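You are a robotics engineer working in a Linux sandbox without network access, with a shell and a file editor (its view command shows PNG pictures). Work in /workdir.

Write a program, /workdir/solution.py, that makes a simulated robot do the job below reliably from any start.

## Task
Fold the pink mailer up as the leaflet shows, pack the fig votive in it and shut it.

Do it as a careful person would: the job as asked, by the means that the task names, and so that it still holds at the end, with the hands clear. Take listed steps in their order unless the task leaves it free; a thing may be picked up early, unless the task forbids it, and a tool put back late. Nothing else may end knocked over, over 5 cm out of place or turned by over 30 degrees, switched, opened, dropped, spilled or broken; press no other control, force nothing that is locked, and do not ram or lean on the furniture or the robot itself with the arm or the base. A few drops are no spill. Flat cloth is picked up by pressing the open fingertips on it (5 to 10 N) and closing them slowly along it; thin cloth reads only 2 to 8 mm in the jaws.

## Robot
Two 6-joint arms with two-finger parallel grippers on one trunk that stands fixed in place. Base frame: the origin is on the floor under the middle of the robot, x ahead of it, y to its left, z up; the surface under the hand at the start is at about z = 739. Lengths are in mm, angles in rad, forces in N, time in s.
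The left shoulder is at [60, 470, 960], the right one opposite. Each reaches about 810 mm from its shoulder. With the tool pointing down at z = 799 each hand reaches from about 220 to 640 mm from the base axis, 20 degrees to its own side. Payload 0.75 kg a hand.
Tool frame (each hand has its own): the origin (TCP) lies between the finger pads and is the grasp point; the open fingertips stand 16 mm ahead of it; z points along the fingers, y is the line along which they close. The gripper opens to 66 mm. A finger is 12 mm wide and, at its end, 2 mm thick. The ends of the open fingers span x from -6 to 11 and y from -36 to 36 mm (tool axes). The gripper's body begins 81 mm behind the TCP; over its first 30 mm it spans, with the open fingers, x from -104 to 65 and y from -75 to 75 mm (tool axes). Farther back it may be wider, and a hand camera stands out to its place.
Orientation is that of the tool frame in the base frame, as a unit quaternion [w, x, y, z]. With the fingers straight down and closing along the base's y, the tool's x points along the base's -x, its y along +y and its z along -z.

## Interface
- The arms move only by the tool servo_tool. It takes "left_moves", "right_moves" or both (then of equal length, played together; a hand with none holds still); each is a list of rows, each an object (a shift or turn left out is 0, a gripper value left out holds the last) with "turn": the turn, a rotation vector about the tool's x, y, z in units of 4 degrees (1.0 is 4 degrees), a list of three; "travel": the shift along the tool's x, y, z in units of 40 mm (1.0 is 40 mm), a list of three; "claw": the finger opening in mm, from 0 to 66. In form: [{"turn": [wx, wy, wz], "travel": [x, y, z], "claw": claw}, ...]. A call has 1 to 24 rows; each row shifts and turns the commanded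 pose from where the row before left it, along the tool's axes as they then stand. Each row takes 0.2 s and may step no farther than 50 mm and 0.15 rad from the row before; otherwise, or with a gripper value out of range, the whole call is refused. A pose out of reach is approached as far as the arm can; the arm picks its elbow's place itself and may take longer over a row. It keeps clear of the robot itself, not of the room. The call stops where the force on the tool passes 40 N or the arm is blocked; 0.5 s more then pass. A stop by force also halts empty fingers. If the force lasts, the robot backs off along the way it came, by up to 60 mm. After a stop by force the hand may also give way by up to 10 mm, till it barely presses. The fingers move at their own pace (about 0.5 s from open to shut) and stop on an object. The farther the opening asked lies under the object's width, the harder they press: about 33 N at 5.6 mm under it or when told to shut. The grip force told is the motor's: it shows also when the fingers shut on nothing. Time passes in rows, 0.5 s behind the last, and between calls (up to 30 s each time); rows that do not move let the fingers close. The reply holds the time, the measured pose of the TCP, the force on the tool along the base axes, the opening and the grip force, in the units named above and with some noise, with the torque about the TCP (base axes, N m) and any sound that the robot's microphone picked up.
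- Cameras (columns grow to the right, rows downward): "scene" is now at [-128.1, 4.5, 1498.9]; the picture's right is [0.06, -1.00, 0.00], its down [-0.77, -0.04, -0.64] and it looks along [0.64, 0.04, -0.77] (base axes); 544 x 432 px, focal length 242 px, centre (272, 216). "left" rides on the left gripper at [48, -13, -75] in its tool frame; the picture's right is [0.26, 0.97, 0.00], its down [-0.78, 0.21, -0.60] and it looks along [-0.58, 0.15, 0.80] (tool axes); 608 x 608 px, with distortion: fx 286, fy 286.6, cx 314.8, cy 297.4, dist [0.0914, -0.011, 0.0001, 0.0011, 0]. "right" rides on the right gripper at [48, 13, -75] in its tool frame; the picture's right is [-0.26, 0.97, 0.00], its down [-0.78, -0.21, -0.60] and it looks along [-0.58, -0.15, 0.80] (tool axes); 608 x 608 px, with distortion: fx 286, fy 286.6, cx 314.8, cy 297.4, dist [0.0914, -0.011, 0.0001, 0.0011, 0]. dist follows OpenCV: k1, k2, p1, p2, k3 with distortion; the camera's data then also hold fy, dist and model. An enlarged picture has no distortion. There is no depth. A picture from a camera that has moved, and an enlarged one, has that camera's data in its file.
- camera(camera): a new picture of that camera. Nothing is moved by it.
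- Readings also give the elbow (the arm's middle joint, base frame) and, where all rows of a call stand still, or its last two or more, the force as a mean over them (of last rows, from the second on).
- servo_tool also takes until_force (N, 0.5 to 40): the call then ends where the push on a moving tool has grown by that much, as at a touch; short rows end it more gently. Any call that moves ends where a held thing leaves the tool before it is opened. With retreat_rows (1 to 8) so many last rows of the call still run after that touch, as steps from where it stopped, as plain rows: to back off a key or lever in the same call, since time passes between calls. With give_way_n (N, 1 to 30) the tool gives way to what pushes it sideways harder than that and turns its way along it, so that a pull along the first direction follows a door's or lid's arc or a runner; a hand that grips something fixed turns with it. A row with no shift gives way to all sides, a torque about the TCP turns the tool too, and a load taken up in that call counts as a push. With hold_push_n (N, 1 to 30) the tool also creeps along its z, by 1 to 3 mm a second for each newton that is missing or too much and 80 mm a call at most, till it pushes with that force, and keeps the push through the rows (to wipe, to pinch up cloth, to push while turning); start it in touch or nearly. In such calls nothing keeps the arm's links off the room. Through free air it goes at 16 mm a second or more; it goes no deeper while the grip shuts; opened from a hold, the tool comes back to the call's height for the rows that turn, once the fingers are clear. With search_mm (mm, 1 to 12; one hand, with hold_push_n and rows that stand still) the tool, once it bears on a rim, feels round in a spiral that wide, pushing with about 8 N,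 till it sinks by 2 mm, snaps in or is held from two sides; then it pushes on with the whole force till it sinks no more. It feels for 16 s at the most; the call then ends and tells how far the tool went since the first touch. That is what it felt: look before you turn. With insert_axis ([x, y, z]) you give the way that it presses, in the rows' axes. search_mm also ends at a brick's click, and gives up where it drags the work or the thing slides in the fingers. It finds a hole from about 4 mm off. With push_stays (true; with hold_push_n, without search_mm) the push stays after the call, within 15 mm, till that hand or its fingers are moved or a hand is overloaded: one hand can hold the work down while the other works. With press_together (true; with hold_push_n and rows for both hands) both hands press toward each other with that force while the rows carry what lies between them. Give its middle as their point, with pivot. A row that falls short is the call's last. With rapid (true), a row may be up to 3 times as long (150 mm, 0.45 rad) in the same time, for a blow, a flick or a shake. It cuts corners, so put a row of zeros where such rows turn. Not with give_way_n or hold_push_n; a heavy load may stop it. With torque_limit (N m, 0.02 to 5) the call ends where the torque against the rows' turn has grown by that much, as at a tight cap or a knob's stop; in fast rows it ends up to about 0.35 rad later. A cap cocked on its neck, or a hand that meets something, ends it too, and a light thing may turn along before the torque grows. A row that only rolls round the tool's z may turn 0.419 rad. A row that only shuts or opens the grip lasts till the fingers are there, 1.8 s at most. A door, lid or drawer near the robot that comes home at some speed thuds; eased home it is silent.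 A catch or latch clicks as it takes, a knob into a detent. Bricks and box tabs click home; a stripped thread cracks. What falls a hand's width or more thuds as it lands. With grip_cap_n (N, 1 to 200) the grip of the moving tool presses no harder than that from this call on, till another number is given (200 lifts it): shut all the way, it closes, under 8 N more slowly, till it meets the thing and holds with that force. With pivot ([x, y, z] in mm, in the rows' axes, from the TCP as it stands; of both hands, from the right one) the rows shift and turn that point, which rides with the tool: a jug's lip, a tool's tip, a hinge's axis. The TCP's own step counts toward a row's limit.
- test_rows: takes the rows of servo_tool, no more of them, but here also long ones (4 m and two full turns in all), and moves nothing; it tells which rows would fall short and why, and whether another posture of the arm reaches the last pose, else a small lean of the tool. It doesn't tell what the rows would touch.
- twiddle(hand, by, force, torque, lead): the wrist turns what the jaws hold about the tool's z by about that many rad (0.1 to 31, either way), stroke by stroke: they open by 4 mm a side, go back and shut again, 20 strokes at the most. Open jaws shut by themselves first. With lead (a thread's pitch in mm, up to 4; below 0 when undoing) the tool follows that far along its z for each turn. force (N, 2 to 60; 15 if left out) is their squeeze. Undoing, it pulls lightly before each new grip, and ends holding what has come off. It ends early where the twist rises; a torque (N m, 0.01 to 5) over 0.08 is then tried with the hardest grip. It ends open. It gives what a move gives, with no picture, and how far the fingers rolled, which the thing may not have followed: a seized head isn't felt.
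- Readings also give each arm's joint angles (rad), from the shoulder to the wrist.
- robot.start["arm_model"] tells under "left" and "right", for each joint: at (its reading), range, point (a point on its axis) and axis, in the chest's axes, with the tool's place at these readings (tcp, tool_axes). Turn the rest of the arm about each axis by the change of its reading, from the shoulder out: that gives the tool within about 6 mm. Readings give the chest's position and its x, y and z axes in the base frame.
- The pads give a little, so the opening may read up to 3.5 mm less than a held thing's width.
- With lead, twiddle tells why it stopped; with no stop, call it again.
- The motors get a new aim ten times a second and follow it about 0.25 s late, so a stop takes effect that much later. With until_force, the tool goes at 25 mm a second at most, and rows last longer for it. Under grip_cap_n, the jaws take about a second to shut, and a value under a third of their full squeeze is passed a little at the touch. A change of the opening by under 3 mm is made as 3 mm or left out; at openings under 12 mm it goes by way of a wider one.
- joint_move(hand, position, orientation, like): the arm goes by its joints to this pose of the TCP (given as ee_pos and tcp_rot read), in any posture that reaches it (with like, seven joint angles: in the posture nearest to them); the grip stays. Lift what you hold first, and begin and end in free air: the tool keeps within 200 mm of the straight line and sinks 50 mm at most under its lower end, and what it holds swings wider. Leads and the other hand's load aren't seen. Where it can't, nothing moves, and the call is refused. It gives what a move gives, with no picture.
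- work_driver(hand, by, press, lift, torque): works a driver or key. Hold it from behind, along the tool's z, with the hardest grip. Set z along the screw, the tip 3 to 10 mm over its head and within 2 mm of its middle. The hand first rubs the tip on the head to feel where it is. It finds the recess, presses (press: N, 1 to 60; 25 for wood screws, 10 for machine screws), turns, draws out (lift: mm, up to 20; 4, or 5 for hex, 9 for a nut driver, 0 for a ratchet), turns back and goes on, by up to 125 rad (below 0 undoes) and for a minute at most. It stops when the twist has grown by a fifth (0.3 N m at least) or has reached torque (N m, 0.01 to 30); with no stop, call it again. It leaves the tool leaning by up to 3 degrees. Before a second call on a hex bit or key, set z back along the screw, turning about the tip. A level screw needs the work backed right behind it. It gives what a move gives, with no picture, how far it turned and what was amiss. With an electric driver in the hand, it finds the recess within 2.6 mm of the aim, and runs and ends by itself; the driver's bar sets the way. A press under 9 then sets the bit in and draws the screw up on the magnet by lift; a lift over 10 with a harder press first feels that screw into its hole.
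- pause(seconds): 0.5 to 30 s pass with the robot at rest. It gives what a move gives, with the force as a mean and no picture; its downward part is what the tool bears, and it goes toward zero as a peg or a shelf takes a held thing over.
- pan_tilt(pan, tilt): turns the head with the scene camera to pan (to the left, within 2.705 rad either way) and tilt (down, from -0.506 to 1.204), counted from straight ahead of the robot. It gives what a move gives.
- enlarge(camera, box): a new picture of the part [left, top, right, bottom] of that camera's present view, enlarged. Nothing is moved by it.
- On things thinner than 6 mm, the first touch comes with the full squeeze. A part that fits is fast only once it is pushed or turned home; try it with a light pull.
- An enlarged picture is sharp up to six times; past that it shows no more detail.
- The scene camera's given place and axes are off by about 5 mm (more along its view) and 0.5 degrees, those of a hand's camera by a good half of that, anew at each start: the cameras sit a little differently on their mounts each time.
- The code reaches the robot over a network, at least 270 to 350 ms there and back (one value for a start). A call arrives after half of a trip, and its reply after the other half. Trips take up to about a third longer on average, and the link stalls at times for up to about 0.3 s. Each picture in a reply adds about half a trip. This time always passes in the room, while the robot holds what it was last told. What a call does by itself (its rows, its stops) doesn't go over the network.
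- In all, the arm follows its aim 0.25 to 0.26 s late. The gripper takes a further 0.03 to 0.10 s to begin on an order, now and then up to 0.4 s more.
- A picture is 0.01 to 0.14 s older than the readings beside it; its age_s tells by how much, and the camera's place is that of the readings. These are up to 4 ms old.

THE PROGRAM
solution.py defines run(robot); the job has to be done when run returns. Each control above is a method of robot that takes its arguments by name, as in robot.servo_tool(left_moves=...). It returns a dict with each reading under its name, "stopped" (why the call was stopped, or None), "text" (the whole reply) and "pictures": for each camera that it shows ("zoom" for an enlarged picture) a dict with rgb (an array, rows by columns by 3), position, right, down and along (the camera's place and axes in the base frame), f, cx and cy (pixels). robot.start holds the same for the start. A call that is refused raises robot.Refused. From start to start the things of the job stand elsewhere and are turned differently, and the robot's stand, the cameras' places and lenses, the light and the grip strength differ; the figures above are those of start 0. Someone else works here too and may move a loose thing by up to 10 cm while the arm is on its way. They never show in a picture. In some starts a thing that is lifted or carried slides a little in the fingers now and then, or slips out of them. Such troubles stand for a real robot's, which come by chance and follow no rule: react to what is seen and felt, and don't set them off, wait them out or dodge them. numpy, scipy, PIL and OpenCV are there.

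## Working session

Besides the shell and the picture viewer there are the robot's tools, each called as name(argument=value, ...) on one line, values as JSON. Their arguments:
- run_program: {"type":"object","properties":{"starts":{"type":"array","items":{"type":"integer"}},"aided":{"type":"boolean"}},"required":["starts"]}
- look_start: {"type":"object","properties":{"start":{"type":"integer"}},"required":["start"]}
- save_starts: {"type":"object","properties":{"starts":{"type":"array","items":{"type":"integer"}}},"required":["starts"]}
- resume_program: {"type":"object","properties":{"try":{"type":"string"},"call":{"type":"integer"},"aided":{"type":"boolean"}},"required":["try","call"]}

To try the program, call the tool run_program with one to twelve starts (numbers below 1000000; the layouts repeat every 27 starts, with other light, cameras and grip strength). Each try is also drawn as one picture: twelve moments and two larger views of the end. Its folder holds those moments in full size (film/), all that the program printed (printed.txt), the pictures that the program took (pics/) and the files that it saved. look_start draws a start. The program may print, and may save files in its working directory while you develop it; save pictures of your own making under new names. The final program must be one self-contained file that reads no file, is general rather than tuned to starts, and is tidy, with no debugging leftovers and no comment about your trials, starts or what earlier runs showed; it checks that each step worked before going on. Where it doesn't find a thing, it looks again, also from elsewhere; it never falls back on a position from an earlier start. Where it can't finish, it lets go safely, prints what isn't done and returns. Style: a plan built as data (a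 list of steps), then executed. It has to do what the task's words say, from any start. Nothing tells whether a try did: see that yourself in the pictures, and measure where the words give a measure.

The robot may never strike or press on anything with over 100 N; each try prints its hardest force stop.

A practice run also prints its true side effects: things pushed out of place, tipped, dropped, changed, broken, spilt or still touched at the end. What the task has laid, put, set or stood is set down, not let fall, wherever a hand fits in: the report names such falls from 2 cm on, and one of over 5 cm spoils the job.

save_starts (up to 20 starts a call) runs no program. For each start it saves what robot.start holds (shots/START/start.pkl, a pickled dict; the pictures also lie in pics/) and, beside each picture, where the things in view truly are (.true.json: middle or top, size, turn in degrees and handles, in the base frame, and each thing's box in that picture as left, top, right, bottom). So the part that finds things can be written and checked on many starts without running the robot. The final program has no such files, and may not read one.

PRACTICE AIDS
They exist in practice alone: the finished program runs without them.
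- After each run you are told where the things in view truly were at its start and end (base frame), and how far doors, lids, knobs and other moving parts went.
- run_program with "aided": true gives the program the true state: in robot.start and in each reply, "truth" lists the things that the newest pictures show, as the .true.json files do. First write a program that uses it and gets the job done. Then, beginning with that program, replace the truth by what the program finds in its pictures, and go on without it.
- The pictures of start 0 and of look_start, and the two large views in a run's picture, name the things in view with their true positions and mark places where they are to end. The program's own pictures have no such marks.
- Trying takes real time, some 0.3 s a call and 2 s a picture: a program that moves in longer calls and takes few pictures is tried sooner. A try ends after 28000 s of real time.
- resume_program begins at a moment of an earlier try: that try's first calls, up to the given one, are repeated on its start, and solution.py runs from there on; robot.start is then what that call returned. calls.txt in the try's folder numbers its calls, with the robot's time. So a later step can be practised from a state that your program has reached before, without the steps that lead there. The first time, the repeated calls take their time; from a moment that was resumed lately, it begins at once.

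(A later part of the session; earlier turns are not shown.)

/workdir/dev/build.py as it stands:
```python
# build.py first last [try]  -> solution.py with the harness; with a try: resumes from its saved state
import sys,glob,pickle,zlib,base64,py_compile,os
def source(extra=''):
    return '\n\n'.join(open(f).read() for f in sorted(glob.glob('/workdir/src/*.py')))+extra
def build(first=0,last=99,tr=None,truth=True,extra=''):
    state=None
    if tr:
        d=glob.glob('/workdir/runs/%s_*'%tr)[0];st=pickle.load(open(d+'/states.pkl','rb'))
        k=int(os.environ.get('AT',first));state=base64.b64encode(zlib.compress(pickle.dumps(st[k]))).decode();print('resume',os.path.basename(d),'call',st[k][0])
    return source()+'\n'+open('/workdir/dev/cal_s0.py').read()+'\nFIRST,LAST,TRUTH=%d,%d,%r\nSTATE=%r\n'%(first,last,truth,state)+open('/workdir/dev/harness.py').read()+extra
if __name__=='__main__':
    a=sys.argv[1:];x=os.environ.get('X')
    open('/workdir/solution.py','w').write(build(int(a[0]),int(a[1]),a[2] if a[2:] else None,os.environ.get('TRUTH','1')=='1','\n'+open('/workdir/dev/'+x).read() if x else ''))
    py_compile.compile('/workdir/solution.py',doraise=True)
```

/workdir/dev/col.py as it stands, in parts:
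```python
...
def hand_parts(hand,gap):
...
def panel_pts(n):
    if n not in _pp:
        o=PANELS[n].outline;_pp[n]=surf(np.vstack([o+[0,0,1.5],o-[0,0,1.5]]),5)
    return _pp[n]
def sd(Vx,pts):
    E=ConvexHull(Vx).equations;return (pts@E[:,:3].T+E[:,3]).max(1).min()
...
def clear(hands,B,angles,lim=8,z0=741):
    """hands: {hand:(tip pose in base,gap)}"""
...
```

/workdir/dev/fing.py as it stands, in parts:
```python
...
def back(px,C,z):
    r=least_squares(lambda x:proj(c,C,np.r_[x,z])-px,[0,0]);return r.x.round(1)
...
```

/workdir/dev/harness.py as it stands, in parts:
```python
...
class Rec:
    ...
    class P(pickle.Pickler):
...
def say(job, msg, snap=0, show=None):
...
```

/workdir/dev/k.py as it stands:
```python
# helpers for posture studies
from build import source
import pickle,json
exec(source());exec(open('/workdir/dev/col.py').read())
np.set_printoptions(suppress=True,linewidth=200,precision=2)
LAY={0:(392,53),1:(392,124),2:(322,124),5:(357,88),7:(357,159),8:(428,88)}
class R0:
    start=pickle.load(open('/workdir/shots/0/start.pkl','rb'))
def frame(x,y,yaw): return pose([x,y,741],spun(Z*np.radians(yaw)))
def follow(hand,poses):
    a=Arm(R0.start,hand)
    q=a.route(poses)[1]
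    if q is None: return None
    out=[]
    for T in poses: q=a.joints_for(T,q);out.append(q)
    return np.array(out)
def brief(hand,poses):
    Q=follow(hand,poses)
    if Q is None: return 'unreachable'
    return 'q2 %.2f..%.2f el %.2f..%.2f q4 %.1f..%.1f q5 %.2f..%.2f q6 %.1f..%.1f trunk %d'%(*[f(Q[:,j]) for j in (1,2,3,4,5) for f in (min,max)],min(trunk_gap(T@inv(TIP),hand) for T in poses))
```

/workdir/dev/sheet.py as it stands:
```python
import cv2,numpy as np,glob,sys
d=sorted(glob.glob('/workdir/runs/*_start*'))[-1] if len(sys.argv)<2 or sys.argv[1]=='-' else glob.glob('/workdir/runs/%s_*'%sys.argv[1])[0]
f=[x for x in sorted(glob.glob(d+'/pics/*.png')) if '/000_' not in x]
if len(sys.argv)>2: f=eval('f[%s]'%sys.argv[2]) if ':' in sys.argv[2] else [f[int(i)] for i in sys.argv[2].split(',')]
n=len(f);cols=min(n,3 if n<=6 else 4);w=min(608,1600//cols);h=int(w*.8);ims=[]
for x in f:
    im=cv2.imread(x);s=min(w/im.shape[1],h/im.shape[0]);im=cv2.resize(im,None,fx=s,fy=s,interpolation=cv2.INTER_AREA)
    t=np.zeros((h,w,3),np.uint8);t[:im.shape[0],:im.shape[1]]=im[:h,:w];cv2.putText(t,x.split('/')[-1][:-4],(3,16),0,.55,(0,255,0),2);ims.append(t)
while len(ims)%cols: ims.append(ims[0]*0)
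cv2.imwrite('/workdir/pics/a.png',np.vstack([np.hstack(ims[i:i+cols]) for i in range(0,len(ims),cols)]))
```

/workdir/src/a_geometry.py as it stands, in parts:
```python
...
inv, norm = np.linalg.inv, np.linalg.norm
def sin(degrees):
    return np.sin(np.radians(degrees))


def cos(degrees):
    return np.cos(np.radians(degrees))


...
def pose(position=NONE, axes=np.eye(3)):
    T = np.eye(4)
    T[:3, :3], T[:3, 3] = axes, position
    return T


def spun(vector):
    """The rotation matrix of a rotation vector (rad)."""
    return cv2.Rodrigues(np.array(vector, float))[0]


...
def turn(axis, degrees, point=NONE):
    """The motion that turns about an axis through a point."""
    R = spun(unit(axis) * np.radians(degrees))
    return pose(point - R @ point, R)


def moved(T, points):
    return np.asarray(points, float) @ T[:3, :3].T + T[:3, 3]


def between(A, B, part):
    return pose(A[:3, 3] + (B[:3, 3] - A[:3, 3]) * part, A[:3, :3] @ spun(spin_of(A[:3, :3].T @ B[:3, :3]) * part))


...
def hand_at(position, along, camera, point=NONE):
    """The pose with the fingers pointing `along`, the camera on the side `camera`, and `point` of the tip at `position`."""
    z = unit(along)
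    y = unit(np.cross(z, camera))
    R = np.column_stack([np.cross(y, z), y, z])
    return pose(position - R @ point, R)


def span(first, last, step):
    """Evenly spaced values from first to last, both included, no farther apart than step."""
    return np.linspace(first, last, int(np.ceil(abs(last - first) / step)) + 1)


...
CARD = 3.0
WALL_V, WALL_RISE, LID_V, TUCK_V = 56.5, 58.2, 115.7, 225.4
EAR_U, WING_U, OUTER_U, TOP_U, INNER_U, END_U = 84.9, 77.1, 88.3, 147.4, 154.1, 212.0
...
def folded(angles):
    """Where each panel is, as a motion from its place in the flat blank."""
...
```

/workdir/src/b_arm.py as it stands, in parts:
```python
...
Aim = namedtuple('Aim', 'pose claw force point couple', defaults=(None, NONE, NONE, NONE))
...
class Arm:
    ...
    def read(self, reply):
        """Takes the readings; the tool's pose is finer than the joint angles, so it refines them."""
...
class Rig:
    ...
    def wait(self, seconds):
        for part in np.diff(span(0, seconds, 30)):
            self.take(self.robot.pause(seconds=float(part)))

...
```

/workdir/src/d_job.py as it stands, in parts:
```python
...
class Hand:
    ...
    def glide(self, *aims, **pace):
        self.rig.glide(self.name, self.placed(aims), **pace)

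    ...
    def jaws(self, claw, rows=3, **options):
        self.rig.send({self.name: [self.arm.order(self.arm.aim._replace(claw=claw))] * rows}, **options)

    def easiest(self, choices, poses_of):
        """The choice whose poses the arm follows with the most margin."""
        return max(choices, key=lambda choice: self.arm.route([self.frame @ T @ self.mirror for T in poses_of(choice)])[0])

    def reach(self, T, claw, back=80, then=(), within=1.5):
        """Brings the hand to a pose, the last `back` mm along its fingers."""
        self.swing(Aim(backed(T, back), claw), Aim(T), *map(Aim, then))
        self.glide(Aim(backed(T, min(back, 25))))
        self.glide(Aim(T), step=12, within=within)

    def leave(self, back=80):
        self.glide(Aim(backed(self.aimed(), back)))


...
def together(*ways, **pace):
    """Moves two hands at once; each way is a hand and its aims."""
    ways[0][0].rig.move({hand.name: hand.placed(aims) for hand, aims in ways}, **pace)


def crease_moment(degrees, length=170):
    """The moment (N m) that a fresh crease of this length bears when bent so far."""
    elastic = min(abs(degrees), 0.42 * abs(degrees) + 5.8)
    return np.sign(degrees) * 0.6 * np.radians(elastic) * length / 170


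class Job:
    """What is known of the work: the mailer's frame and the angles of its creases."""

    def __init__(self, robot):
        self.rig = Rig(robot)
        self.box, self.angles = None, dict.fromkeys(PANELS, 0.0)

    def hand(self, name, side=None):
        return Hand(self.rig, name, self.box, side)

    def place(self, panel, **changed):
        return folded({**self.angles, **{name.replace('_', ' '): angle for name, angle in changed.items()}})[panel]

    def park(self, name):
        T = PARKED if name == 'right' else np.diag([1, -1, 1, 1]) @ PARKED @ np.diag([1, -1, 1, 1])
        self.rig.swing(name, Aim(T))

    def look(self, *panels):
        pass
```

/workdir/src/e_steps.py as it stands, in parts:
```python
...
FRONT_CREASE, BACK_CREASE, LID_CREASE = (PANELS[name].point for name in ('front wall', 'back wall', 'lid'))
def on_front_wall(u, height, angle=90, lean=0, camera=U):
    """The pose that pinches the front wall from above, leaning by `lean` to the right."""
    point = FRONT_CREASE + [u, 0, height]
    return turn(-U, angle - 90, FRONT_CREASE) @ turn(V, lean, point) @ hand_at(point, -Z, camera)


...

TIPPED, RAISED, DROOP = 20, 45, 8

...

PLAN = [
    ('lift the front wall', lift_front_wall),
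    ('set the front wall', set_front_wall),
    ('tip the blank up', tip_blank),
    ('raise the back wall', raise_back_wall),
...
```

```bash
cd /workdir; python3 - <<'EOF'
s=open('src/d_job.py').read()
i=s.index('def crease_moment');j=s.index('class Job')
s=s[:i]+'''def crease_moment(degrees, length=170):
    """The moment (N m) that it takes to bend a fresh crease of this length so far."""
    return np.sign(degrees) * 0.12 * np.radians(min(1.4 * abs(degrees), 0.42 * abs(degrees) + 22)) * length / 170


'''+s[j:]
open('src/d_job.py','w').write(s)
s=open('src/e_steps.py').read()
i=s.index('TIPPED, RAISED');j=s.index('PLAN = [')
s=s[:i]+'''def heeled(part):
    """The blank with its right side lifted, by this part of the full way."""
    return pose(4 * part * Z) @ turn(-V, 25 * part, -137 * U)


def heel_blank(job):
    """The left hand lifts the blank's right side by the front wall and turns its lid toward the right hand."""
    holder = job.hand('left', 'right')
    x, y, z = job.box[:3, 3]
    goal = pose([max(x, 365), y, z], spun(Z * np.radians(-97)))

    def way(grip):
        up = [heeled(part) @ grip for part in span(0, 1, 0.25)]
        return up + [between(np.eye(4), inv(job.box) @ goal, part) @ up[-1] for part in span(0.1, 1, 0.15)]

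    grips = [on_front_wall(u, 18, 87, lean, -U) for u in (-22, 22) for lean in (-14, -7, 0)]
    job.grip = holder.easiest(grips, lambda grip: way(grip) + [inv(job.box) @ goal @ grip])
    holder.reach(job.grip, 30, then=way(job.grip))
    holder.jaws(0, grip_cap_n=200)
    holder.glide(*map(Aim, way(job.grip)), step=8, bend=3, within=2)
    job.box = goal
    say(job, 'heeled', snap=1)


def raise_back_wall(job, bend=144, lid_back=55, seconds=50):
    """The right hand takes the lid and carries it forward, which bends the back wall up and the lid back."""
    holder, hand = job.hand('left', 'right'), job.hand('right')
    in_jaws = hand_at([47, 190, CARD / 2], [-cos(5), 0, -sin(5)], -V)

    def carrying(wall, lid, heel=0):
        floor = heeled(heel) @ turn(U, -2 * heel, FRONT_CREASE)
        T = floor @ job.place('lid', back_wall=wall, lid=lid) @ in_jaws
        hinge = moved(floor @ job.place('back wall', back_wall=wall), LID_CREASE)
        along, across = np.array([[0, cos(wall), sin(wall)], [0, -sin(wall), cos(wall)]]) @ floor[:3, :3].T
        sideways = (crease_moment(wall) - crease_moment(lid)) / 0.059
        force = sideways * across - np.interp(wall, [0, 20, 90, 140], [0, 3, 3, 1]) * along
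        return Aim(T, 0, force, moved(inv(T), hinge), crease_moment(lid) * U)

    way = [(0, 0, 1), (15, 10, 0.95), (30, 10, 0.6), (45, 8, 0.25), (60, 5, 0), (75, 0, 0), (90, 0, 0)]
    way += [(wall, -lid_back * (wall - 90) / (bend - 90), 0) for wall in span(100, bend, 12)]
    aims = [carrying(*angles) for angles in way]
    hand.reach(aims[0].pose, 60, back=115, then=[aim.pose for aim in aims], within=3)
    say(job, 'there', snap=1)
    hand.jaws(0, grip_cap_n=200)
    say(job, 'taken')
    for aim, (wall, lid, heel) in zip(aims[1:], way[1:]):
        hold = heeled(heel) @ turn(U, np.interp(wall, [90, 125], [0, 16]), FRONT_CREASE) @ job.grip
        together((hand, [aim]), (holder, [Aim(hold, 0, -0.7 * aim.force[1] * V - 3 * Z * (heel == 0))]), step=8, bend=4)
        say(job, f'wall {wall:.0f} lid {lid:.0f}')
    say(job, 'bent', snap=1)
    job.rig.wait(seconds)
    say(job, 'held')
    rest = [Aim(job.place('lid', back_wall=wall, lid=lid) @ in_jaws) for wall, lid in [(115, -0.8 * lid_back), (90, -0.55 * lid_back)]]
    together((hand, rest), (holder, [Aim(turn(U, out, FRONT_CREASE) @ job.grip) for out in (14, -5)]), step=8, bend=4)
    hand.jaws(50)
    say(job, 'free', snap=1)
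    job.angles.update({'back wall': 88, 'lid': -0.55 * lid_back})
    hand.leave(110)
    holder.jaws(30)
    job.look('back wall', 'lid')


'''+s[j:]
s=s.replace("('tip the blank up', tip_blank)","('heel the blank over', heel_blank)")
open('src/e_steps.py','w').write(s)
EOF
cd dev; time python3 dry2.py 2 3; python3 build.py 2 3 036
```

```text
start 0 [392.  53.] 70 calls 201 s
    raise the back wall: r rail/votives 11; Ldummy/Rrail 5
FAILED the right hand cannot reach its work ['raise_back_wall:597', 'reach:448', 'swing:437']
start 1 [392. 124.] 48 calls 130 s
start 2 [322. 124.] 70 calls 201 s
    raise the back wall: r fing-1/votives 11; r limit1 1; r rail/votives 11; Ldummy/Rrail 5
start 5 [357.  88.] 70 calls 201 s
    raise the back wall: r rail/votives 11; Ldummy/Rrail 5
FAILED the right hand cannot reach its work ['raise_back_wall:597', 'reach:448', 'swing:437']
start 7 [357. 159.] 48 calls 130 s
FAILED the right hand cannot reach its work ['raise_back_wall:597', 'reach:448', 'swing:437']
start 8 [428.  88.] 48 calls 130 s
resume 036_start0 call 52
real	0m26.955s
user	0m26.642s
sys	0m0.294s
```

```bash
cd /workdir; python3 - <<'EOF'
s=open('src/e_steps.py').read()
s=s.replace("""    x, y, z = job.box[:3, 3]
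    goal = pose([max(x, 365), y, z], spun(Z * np.radians(-97)))""","""    goal = pose([365, *job.box[1:3, 3]], spun(Z * np.radians(-106)))""")
open('src/e_steps.py','w').write(s)
EOF
cd dev; time python3 dry2.py 2 3; python3 build.py 2 3 036
```

```text
start 0 [392.  53.] 70 calls 203 s
    raise the back wall: Ldummy/Rrail 5
start 1 [392. 124.] 70 calls 203 s
    raise the back wall: r limit5 4; Ldummy/Rrail 5
start 2 [322. 124.] 70 calls 203 s
    raise the back wall: r fing-1/votives 7; r rail/votives 10; r limit5 5; Ldummy/Rrail 5
start 5 [357.  88.] 70 calls 203 s
    raise the back wall: r rail/votives 11; Ldummy/Rrail 5
start 7 [357. 159.] 70 calls 203 s
    raise the back wall: r rail/votives 11; Ldummy/Rrail 5; r limit5 6
start 8 [428.  88.] 70 calls 203 s
    raise the back wall: Ldummy/Rrail 5
resume 036_start0 call 52
real	0m39.155s
user	0m38.867s
sys	0m0.480s
```

resume_program(try="036_start0", call=52, aided=true)

```text
start 0: the program ran to its end; ended at 276 s after 36 calls; force stops 0; side effects: none; picture: runs/039_start0/film.png
truly, at the start (base frame, mm): pink mailer middle [392.0, 53.0, 742.0], turned -45.0 degrees; fig votive middle [608.0, -151.0, 768.0], turned 139.0 degrees; pink mailer inside top [395.0, 56.0, 744.0], turned -45.0 degrees; pink mailer left back ear middle [375.0, 191.0, 743.0], turned to -0.0 degrees (shut 90.0, open 0.0); pink mailer left lid wing middle [444.0, 244.0, 743.0], turned to 0.0 degrees (shut 90.0, open 0.0); pink mailer left outer wall middle [309.0, 137.0, 742.0], turned to -0.0 degrees (shut 90.0, open 0.0); pink mailer left wall top middle [286.0, 160.0, 742.0], turned to -0.0 degrees (shut 90.0, open 0.0); pink mailer back wall middle [453.0, 114.0, 743.0], turned to 0.2 degrees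 (shut 90.0, open 0.0); pink mailer left inner wall middle [263.0, 183.0, 742.0], turned to -0.0 degrees (shut 90.0, open 0.0); grey silicone mat middle [482.0, 125.0, 741.0], turned -135.0 degrees; pink mailer lid middle [513.0, 174.0, 743.0], turned to 0.1 degrees (shut 90.0, open 0.0); pink mailer right front ear middle [410.0, -84.0, 742.0], turned to 0.0 degrees (shut 90.0, open 0.0); pink mailer front wall middle [332.0, -7.0, 742.0], turned to 0.0 degrees (shut 90.0, open 0.0); pink mailer left front ear middle [255.0, 71.0, 742.0], turned to 0.0 degrees (shut 90.0, open 0.0); pink mailer tuck flap middle [570.0, 231.0, 744.0], turned to -0.0 degrees (shut 90.0, open 0.0); pink mailer right outer wall middle [476.0, -30.0, 742.0], turned to -0.0 degrees (shut 90.0, open 0.0)
truly, at the end (base frame, mm): pink mailer middle [368.0, 58.0, 742.0], turned -107.0 degrees; fig votive middle [608.0, -151.0, 768.0], turned 139.0 degrees; pink mailer inside top [372.0, 57.0, 744.0], turned -107.0 degrees; pink mailer front wall middle [312.0, 75.0, 771.0], turned to 84.5 degrees (shut 90.0, open 0.0); pink mailer right lid wing middle [432.0, -65.0, 846.0], turned to 0.4 degrees (shut 90.0, open 0.0); pink mailer right front ear middle [279.0, -30.0, 770.0], turned to -1.1 degrees (shut 90.0, open 0.0); pink mailer right outer wall middle [334.0, -55.0, 742.0], turned to 0.2 degrees (shut 90.0, open 0.0); pink mailer back wall middle [426.0, 40.0, 772.0], turned to 82.0 degrees (shut 90.0, open 0.0); pink mailer right back ear middle [399.0, -66.0, 769.0], turned to -11.1 degrees (shut 90.0, open 0.0); pink mailer left front ear middle [343.0, 180.0, 771.0], turned to -0.9 degrees (shut 90.0, open 0.0); pink mailer right wall top middle [325.0, -86.0, 742.0], turned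 to -0.0 degrees (shut 90.0, open 0.0); pink mailer right inner wall middle [315.0, -117.0, 742.0], turned to -0.0 degrees (shut 90.0, open 0.0); pink mailer left outer wall middle [403.0, 171.0, 743.0], turned to 0.7 degrees (shut 90.0, open 0.0); pink mailer lid middle [461.0, 30.0, 846.0], turned to -27.3 degrees (shut 90.0, open 0.0); pink mailer left back ear middle [463.0, 144.0, 770.0], turned to -11.1 degrees (shut 90.0, open 0.0); rose votive middle [538.0, -203.0, 767.0], turned 126.0 degrees
truly, parts that move: pink mailer left back ear turns from 90 (shut) to 0 (open) degrees: -0 at the start, -11.1 to 1.4 on the way, -11.1 at the end; pink mailer left lid wing turns from 90 (shut) to 0 (open) degrees: 0 at the start, 0 to 1.4 on the way, 1.4 at the end; pink mailer left outer wall turns from 90 (shut) to 0 (open) degrees: -0 at the start, -0 to 2.6 on the way, 0.7 at the end; pink mailer left wall top turns from 90 (shut) to 0 (open) degrees: -0 at the start, -0 to 11.1 on the way, 9.7 at the end; pink mailer back wall turns from 90 (shut) to 0 (open) degrees: 0.2 at the start, -1.8 to 146.5 on the way, 82 at the end; pink mailer left inner wall turns from 90 (shut) to 0 (open) degrees: -0 at the start, -0 to 9.9 on the way, 8.9 at the end; pink mailer lid turns from 90 (shut) to 0 (open) degrees: 0.1 at the start, -47.3 to 13 on the way, -27.3 at the end; pink mailer right front ear turns from 90 (shut) to 0 (open) degrees: 0 at the start, -1.1 to 0 on the way, -1.1 at the end
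== 2 heel the blank over (call 52, t=163)
heeled box -16,0,61 0/24 f=87 Lbe=1 Lo=3 Lt=10 Li=9 |l -2,-57,88 e-1,0,-1 r0,0,0 F0,-1,-5 g2 
== 3 raise the back wall (call 62, t=184)
there box -15,2,64 1/24 |l -1,-56,91 e1,2,3 r0,0,0 F1,1,-4 g2 |r 33,189,74 e1,0,-1 r0,0,0 F8,-8,4 g60 
taken box -14,2,63 0/24 f=84 b=-2 lid=2 |l 0,-55,92 e1,2,3 r0,0,0 F1,1,-4 g2 |r 32,190,75 e0,0,0 r0,0,0 F5,-2,3 g3 
wall 15 lid 10 box -16,-3,57 0/22 f=90 b=10 lid=11 Llidw=1 |l 0,-60,82 e-1,-3,-4 r-1,0,0 F-5,-12,2 g2 |r 12,178,116 e-3,-5,1 r-1,0,0 F-5,11,-3 g3 
wall 30 lid 10 box -11,-3,38 0/15 f=95 b=21 lid=13 Lfe=-1 |l 9,-60,56 e-2,-3,-6 r0,0,0 F-6,-15,2 g2 |r 17,161,128 e-4,-6,7 r0,1,1 F-6,14,-2 g2 
wall 45 lid 8 box -7,-1,11 0/5 f=89 b=51 lid=4 |l 15,-58,32 e-4,-1,-6 r-1,0,1 F-7,-12,0 g2 |r 31,134,122 e-4,-10,0 r1,0,1 F0,10,5 g2 
wall 60 lid 5 box -5,1,0 0/0 b=65 Lo=1 |l 18,-57,20 e-4,0,0 r-1,0,0 F-11,-14,10 g2 |r 43,110,122 e-4,-7,2 r1,0,1 F-1,9,7 g2 
wall 75 lid 0 box -5,1,0 -1/0 b=80 lid=-2 |l 18,-57,20 e-4,1,0 r-1,0,0 F-12,-14,13 g2 |r 43,82,131 e-4,-9,1 r0,0,1 F-5,8,-1 g2 
wall 90 lid 0 box -5,2,0 -1/0 b=96 |l 18,-56,20 e-4,1,0 r0,0,0 F-7,-6,11 g2 |r 43,46,134 e-4,-10,-1 r0,-1,1 F-5,7,-4 g2 
wall 100 lid -10 box -4,2,0 -2/0 f=83 b=103 lid=-9 |l 18,-57,20 e-4,2,0 r0,0,0 F4,3,1 g2 |r 44,38,132 e-3,-8,-2 r0,-1,0 F-5,8,-3 g3 
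wall 111 lid -21 box -4,2,0 -2/0 f=78 b=111 lid=-14 |l 18,-58,20 e-4,2,1 r0,0,0 F3,1,2 g2 |r 44,27,129 e-3,-9,-2 r1,-1,1 F2,5,8 g3 
wall 122 lid -33 box -4,2,0 -1/0 f=73 b=122 lid=-24 |l 18,-60,19 e-4,2,1 r0,0,0 F3,1,1 g2 |r 44,15,124 e-3,-10,-2 r1,-1,1 F3,2,10 g3 
wall 133 lid -44 box -4,2,0 -1/0 f=72 b=135 lid=-37 |l 18,-60,19 e-4,2,1 r0,0,0 F3,2,0 g2 |r 44,6,116 e-3,-11,-3 r0,-1,1 F-2,3,9 g3 
wall 144 lid -55 box -4,2,0 -1/0 b=139 lid=-40 Rbe=-4 |l 18,-61,19 e-4,2,1 r0,0,0 F3,2,-2 g2 |r 44,2,113 e-3,-8,2 r1,0,1 F-3,5,12 g4 
bent box -4,2,0 -1/0 |l 18,-61,19 e-4,2,1 r0,0,0 F3,2,-2 g2 |r 44,2,113 e-3,-8,2 r1,0,1 F-3,5,12 g4 
held box -2,1,1 -2/1 b=146 lid=-47 Rbe=-24 |l 19,-62,20 e-3,1,2 r0,0,0 F-1,-1,-4 g2 |r 45,-3,107 e-2,-13,-3 r1,-1,1 F0,2,10 g4 
free box -2,3,1 -1/0 f=92 b=83 lid=-27 Rbe=-11 |l 20,-54,20 e-2,2,1 r0,0,0 F-6,-5,3 g2 |r 47,95,123 e0,1,-2 r0,0,0 F7,-4,3 g50 
look box -2,3,0 -1/0 f=84 b=82 lid=-27 Lbe=-11 Rfe=-1 Rbe=-11
```

```bash
cd /workdir/dev; python3 sheet.py 039 -5:
```

```text
(no output)
```

View /workdir/pics/a.png

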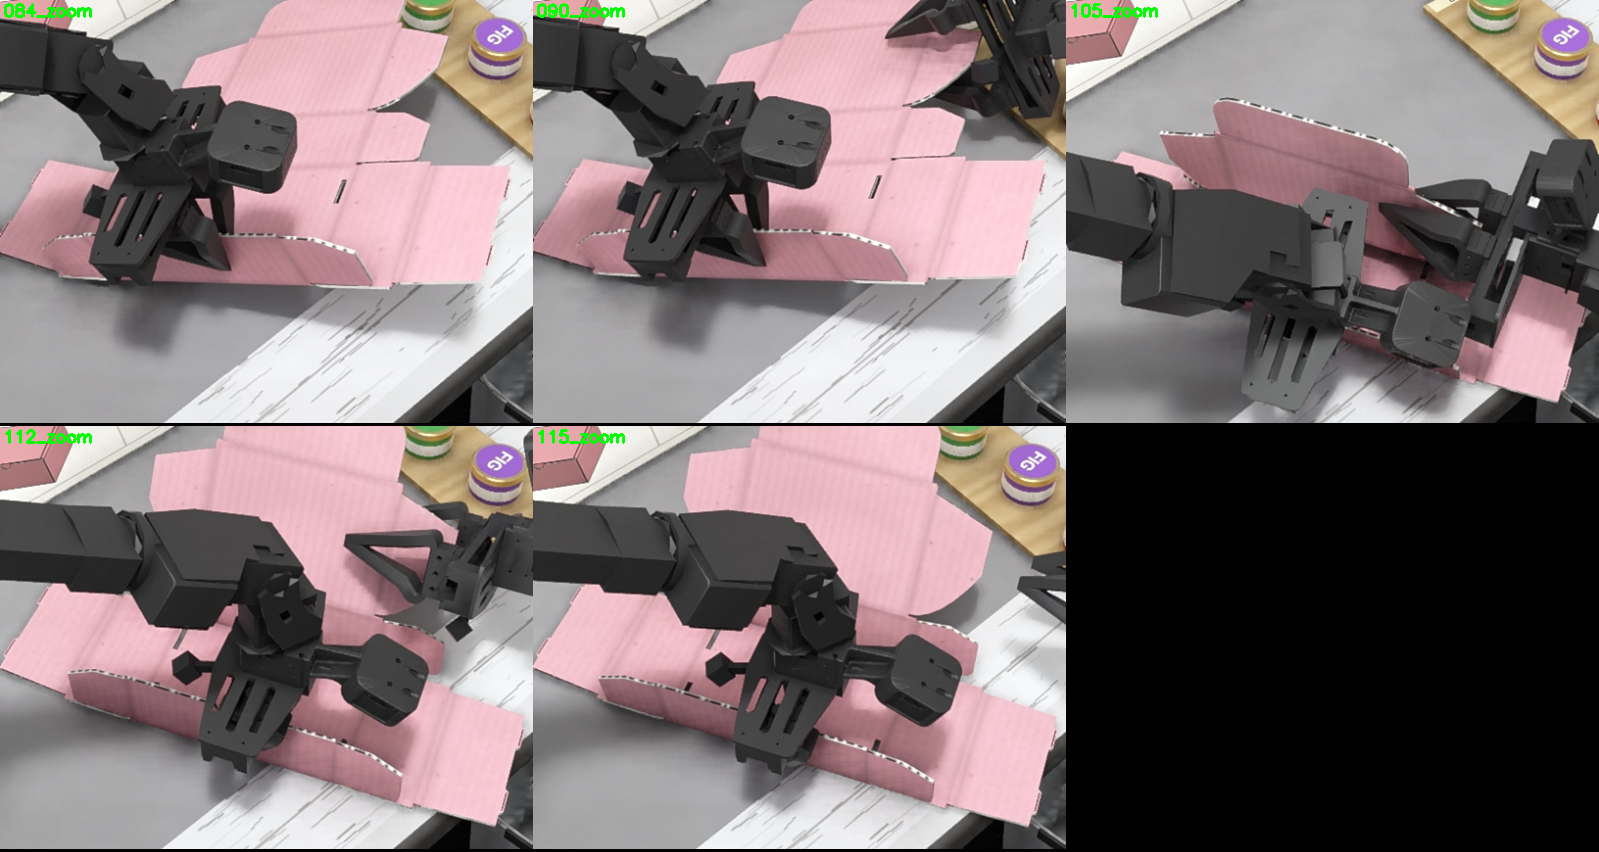

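```bash
cd /workdir/dev; cat > an12.py <<'EOF'
exec(open('k.py').read())
def touch(T,n,ang,dirn,gap=0):
    """shift of T along dirn at which the fingers just touch panel n"""
    p=moved(folded(ang)[n],panel_pts(n));H=hand_parts('right',gap)
    for d in np.arange(45,-30,-.5):
        if min(sd(moved(pose(d*dirn)@T,H[k]),p) for k in('fing-1','fing+1'))<0: return d
A={'front wall':88,'back wall':86,'lid':-27}
B=frame(365,53,-97)
for ear,sg,lean in(('right front ear',-1,25),('right back ear',1,35)):
    print(ear)
    for phi,r,z in[(-15,40,30),(0,40,30),(30,38,30),(60,36,30),(90,34,30),(120,34,32),(140,34,34),(158,34,34)]:
        a={**A,ear:phi};P=folded(a)[ear];R=P[:3,:3]
        p=moved(P,[EAR_U+r,sg*(WALL_V+z),1.5]);n=-R[:,2]
        T=turn(V,lean,p)@hand_at(p,-Z,-U);d=touch(T,ear,a,n);T=pose(d*n)@T
        hold=np.diag([-1,1,1,1])@on_front_wall(45,22,88,20,-U)@np.diag([1,-1,1,1])
        print(phi,d,T[:3,3].round(),[(k,round(v)) for k,v in clear({'right':(B@T,0),'left':(B@hold,2)},B,a,lim=12) if 'fing' not in k or ('front wall' not in k)])
EOF
python3 an12.py
```

```text
right front ear
-15 13.5 [120. -81.  31.] []
0 10.0 [125. -68.  31.] []
30 8.5 [122. -46.  32.] []
60 6.0 [108. -29.  32.] []
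90 5.0 [ 90. -24.  33.] []
120 5.5 [ 73. -25.  35.] []
140 7.5 [ 64. -30.  36.] []
158 8.5 [ 57. -37.  36.] []
right back ear
-15 14.5 [120.  83.  30.] [('r cam/right lid wing', -5)]
0 10.0 [125.  69.  31.] [('r cam/right lid wing', -1)]
30 7.5 [122.  46.  32.] []
60 5.5 [108.  30.  33.] []
90 5.0 [90. 25. 34.] [('r rail/right lid wing', 4)]
120 4.0 [71. 27. 36.] [('r rail/right lid wing', -6)]
140 5.0 [62. 33. 37.] [('r rail/right lid wing', -9)]
158 7.0 [56. 40. 37.] [('r rail/right lid wing', -9)]
```

```bash
cd /workdir; ls; ls src dev; wc -l src/* dev/*.py; cat src/a_geometry.py
```

```text
__pycache__
dev
geo.py
pics
runs
shots
solution.py
src
start0
summ.py
dev:
an10.py
an11.py
an12.py
an3.py
an4.py
an5.py
an6.py
an7.py
an8.py
an9.py
arm.py
armlib.py
base.py
body.py
build.py
cal0.py
cal1.py
cal2.py
cal3.py
cal4.py
cal_s0.py
calviews.pkl
col.py
ctl.py
dry.py
dry2.py
e1.py
e10.py
e11.py
e12.py
e13.py
e2.py
e3.py
e4.py
e5.py
e6.py
e7.py
e8.py
e9.py
exp.py
fing.py
fit0.py
harness.py
k.py
kin.py
mk.sh
ov.py
plan2.py
sheet.py
t1.py
t2.py
t3.py
tl.py
views.pkl
vis.py
x1.py
x2.py

src:
a_geometry.py
b_arm.py
d_job.py
e_steps.py
   140 src/a_geometry.py
   257 src/b_arm.py
    87 src/d_job.py
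   132 src/e_steps.py
    12 dev/an10.py
     8 dev/an11.py
    16 dev/an12.py
    14 dev/an3.py
    17 dev/an4.py
    26 dev/an5.py
    37 dev/an6.py
    14 dev/an7.py
    45 dev/an8.py
    33 dev/an9.py
    35 dev/arm.py
    78 dev/armlib.py
    43 dev/base.py
    30 dev/body.py
    14 dev/build.py
    43 dev/cal0.py
    22 dev/cal1.py
    29 dev/cal2.py
    25 dev/cal3.py
    20 dev/cal4.py
     1 dev/cal_s0.py
    49 dev/col.py
   103 dev/ctl.py
    25 dev/dry.py
    83 dev/dry2.py
    38 dev/e1.py
    17 dev/e10.py
    29 dev/e11.py
    28 dev/e12.py
    25 dev/e13.py
    18 dev/e2.py
    24 dev/e3.py
    28 dev/e4.py
    25 dev/e5.py
    20 dev/e6.py
    16 dev/e7.py
    17 dev/e8.py
    29 dev/e9.py
    38 dev/exp.py
    53 dev/fing.py
    56 dev/fit0.py
   111 dev/harness.py
    20 dev/k.py
    28 dev/kin.py
    17 dev/ov.py
    12 dev/plan2.py
    10 dev/sheet.py
     5 dev/t1.py
    11 dev/t2.py
     9 dev/t3.py
    11 dev/tl.py
    21 dev/vis.py
    17 dev/x1.py
    13 dev/x2.py
  2184 total
"""Folds the pink mailer, packs the fig votive in it and shuts it.

The mailer's frame has its origin under the middle of its floor, u to the right, v toward the lid and z up.
Moves for one side are written for the right side and mirrored for the left.
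Lengths are in mm, forces in N, couples in N m, and angles in degrees except for the arms' joints.
"""
import re
from collections import namedtuple

import cv2
import numpy as np
from scipy.ndimage import gaussian_filter, map_coordinates
from scipy.optimize import least_squares
from scipy.spatial.transform import Rotation


class Failed(Exception):
    """A step could not be done."""


# ---------------------------------------------------------------- geometry

U, V, Z = np.eye(3)
NONE = np.zeros(3)
SIGN = {'left': -1, 'right': 1}
OTHER = {'left': 'right', 'right': 'left'}
inv, norm = np.linalg.inv, np.linalg.norm


def sin(degrees):
    return np.sin(np.radians(degrees))


def cos(degrees):
    return np.cos(np.radians(degrees))


def unit(vector):
    return np.asarray(vector, float) / norm(vector)


def pose(position=NONE, axes=np.eye(3)):
    T = np.eye(4)
    T[:3, :3], T[:3, 3] = axes, position
    return T


def spun(vector):
    """The rotation matrix of a rotation vector (rad)."""
    return cv2.Rodrigues(np.array(vector, float))[0]


def spin_of(axes):
    """The rotation vector (rad) of a rotation matrix."""
    return Rotation.from_matrix(axes).as_rotvec()


def turn(axis, degrees, point=NONE):
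    """The motion that turns about an axis through a point."""
    R = spun(unit(axis) * np.radians(degrees))
    return pose(point - R @ point, R)


def moved(T, points):
    return np.asarray(points, float) @ T[:3, :3].T + T[:3, 3]


def between(A, B, part):
    return pose(A[:3, 3] + (B[:3, 3] - A[:3, 3]) * part, A[:3, :3] @ spun(spin_of(A[:3, :3].T @ B[:3, :3]) * part))


def apart(A, B):
    """The distance (mm) and the angle (rad) between two poses."""
    return norm(A[:3, 3] - B[:3, 3]), norm(spin_of(A[:3, :3].T @ B[:3, :3]))


def hand_at(position, along, camera, point=NONE):
    """The pose with the fingers pointing `along`, the camera on the side `camera`, and `point` of the tip at `position`."""
    z = unit(along)
    y = unit(np.cross(z, camera))
    R = np.column_stack([np.cross(y, z), y, z])
    return pose(position - R @ point, R)


def span(first, last, step):
    """Evenly spaced values from first to last, both included, no farther apart than step."""
    return np.linspace(first, last, int(np.ceil(abs(last - first) / step)) + 1)


# ---------------------------------------------------------------- the mailer

CARD = 3.0
WALL_V, WALL_RISE, LID_V, TUCK_V = 56.5, 58.2, 115.7, 225.4
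EAR_U, WING_U, OUTER_U, TOP_U, INNER_U, END_U = 84.9, 77.1, 88.3, 147.4, 154.1, 212.0
Panel = namedtuple('Panel', 'parent point axis outline')


def die_cut():
    """The panels of the flat blank, parents first: the crease that joins each to its parent, and its outline."""
    def whole(half):
        return half + [(-u, v) for u, v in half[::-1]]

    def panel(parent, u, v, axis, outline):
        points = np.array([(*corner, CARD / 2) for corner in outline])
        counterclockwise = np.cross(points, np.roll(points, -1, axis=0))[:, 2].sum() > 0
        return Panel(parent, np.array([u, v, CARD / 2]), axis, points if counterclockwise else points[::-1])

    rim = WALL_V + WALL_RISE
    ear = [(EAR_U, 59.5), (133.5, 59.5), (137, 63), (137, 98), (112, 112.5), (EAR_U, 114)]
    wing = [(WING_U, 118), (90, 119), (103, 128), (127, 163), (127, 201), (WING_U, 218)]
    panels = {
        'floor': panel(None, 0, 0, U, whole([(OUTER_U, -WALL_V), (OUTER_U, WALL_V)])),
        'front wall': panel('floor', 0, -WALL_V, -U, whole([(EAR_U, -rim), (EAR_U, -WALL_V)])),
        'back wall': panel('floor', 0, WALL_V, U, whole([(EAR_U, WALL_V), (EAR_U, LID_V)])),
        'lid': panel('back wall', 0, LID_V, U, whole([(WING_U, LID_V), (WING_U, TUCK_V)])),
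        'tuck flap': panel('lid', 0, TUCK_V, U, whole([(73, TUCK_V), (73, 258), (70, 268), (62, 276), (52, 278)])),
    }
    for side, s in SIGN.items():
        for name, parent, u, outline in [
                ('front ear', 'front wall', EAR_U, [(u, -v) for u, v in ear]),
                ('back ear', 'back wall', EAR_U, ear),
                ('lid wing', 'lid', WING_U, wing),
                ('outer wall', 'floor', OUTER_U, [(OUTER_U, -58), (TOP_U, -58), (TOP_U, 58), (OUTER_U, 58)]),
                ('wall top', f'{side} outer wall', TOP_U, [(TOP_U, -54), (INNER_U, -54), (INNER_U, 54), (TOP_U, 54)]),
                ('inner wall', f'{side} wall top', INNER_U, [(INNER_U, -54), (END_U, -51), (END_U, 51), (INNER_U, 54)])]:
            panels[f'{side} {name}'] = panel(parent, s * u, 0, -s * V, [(s * a, b) for a, b in outline])
    return panels


PANELS = die_cut()


def folded(angles):
    """Where each panel is, as a motion from its place in the flat blank."""
    places = {}
    for name, panel in PANELS.items():
        places[name] = places.get(panel.parent, np.eye(4)) @ turn(panel.axis, angles.get(name, 0), panel.point)
    return places
```

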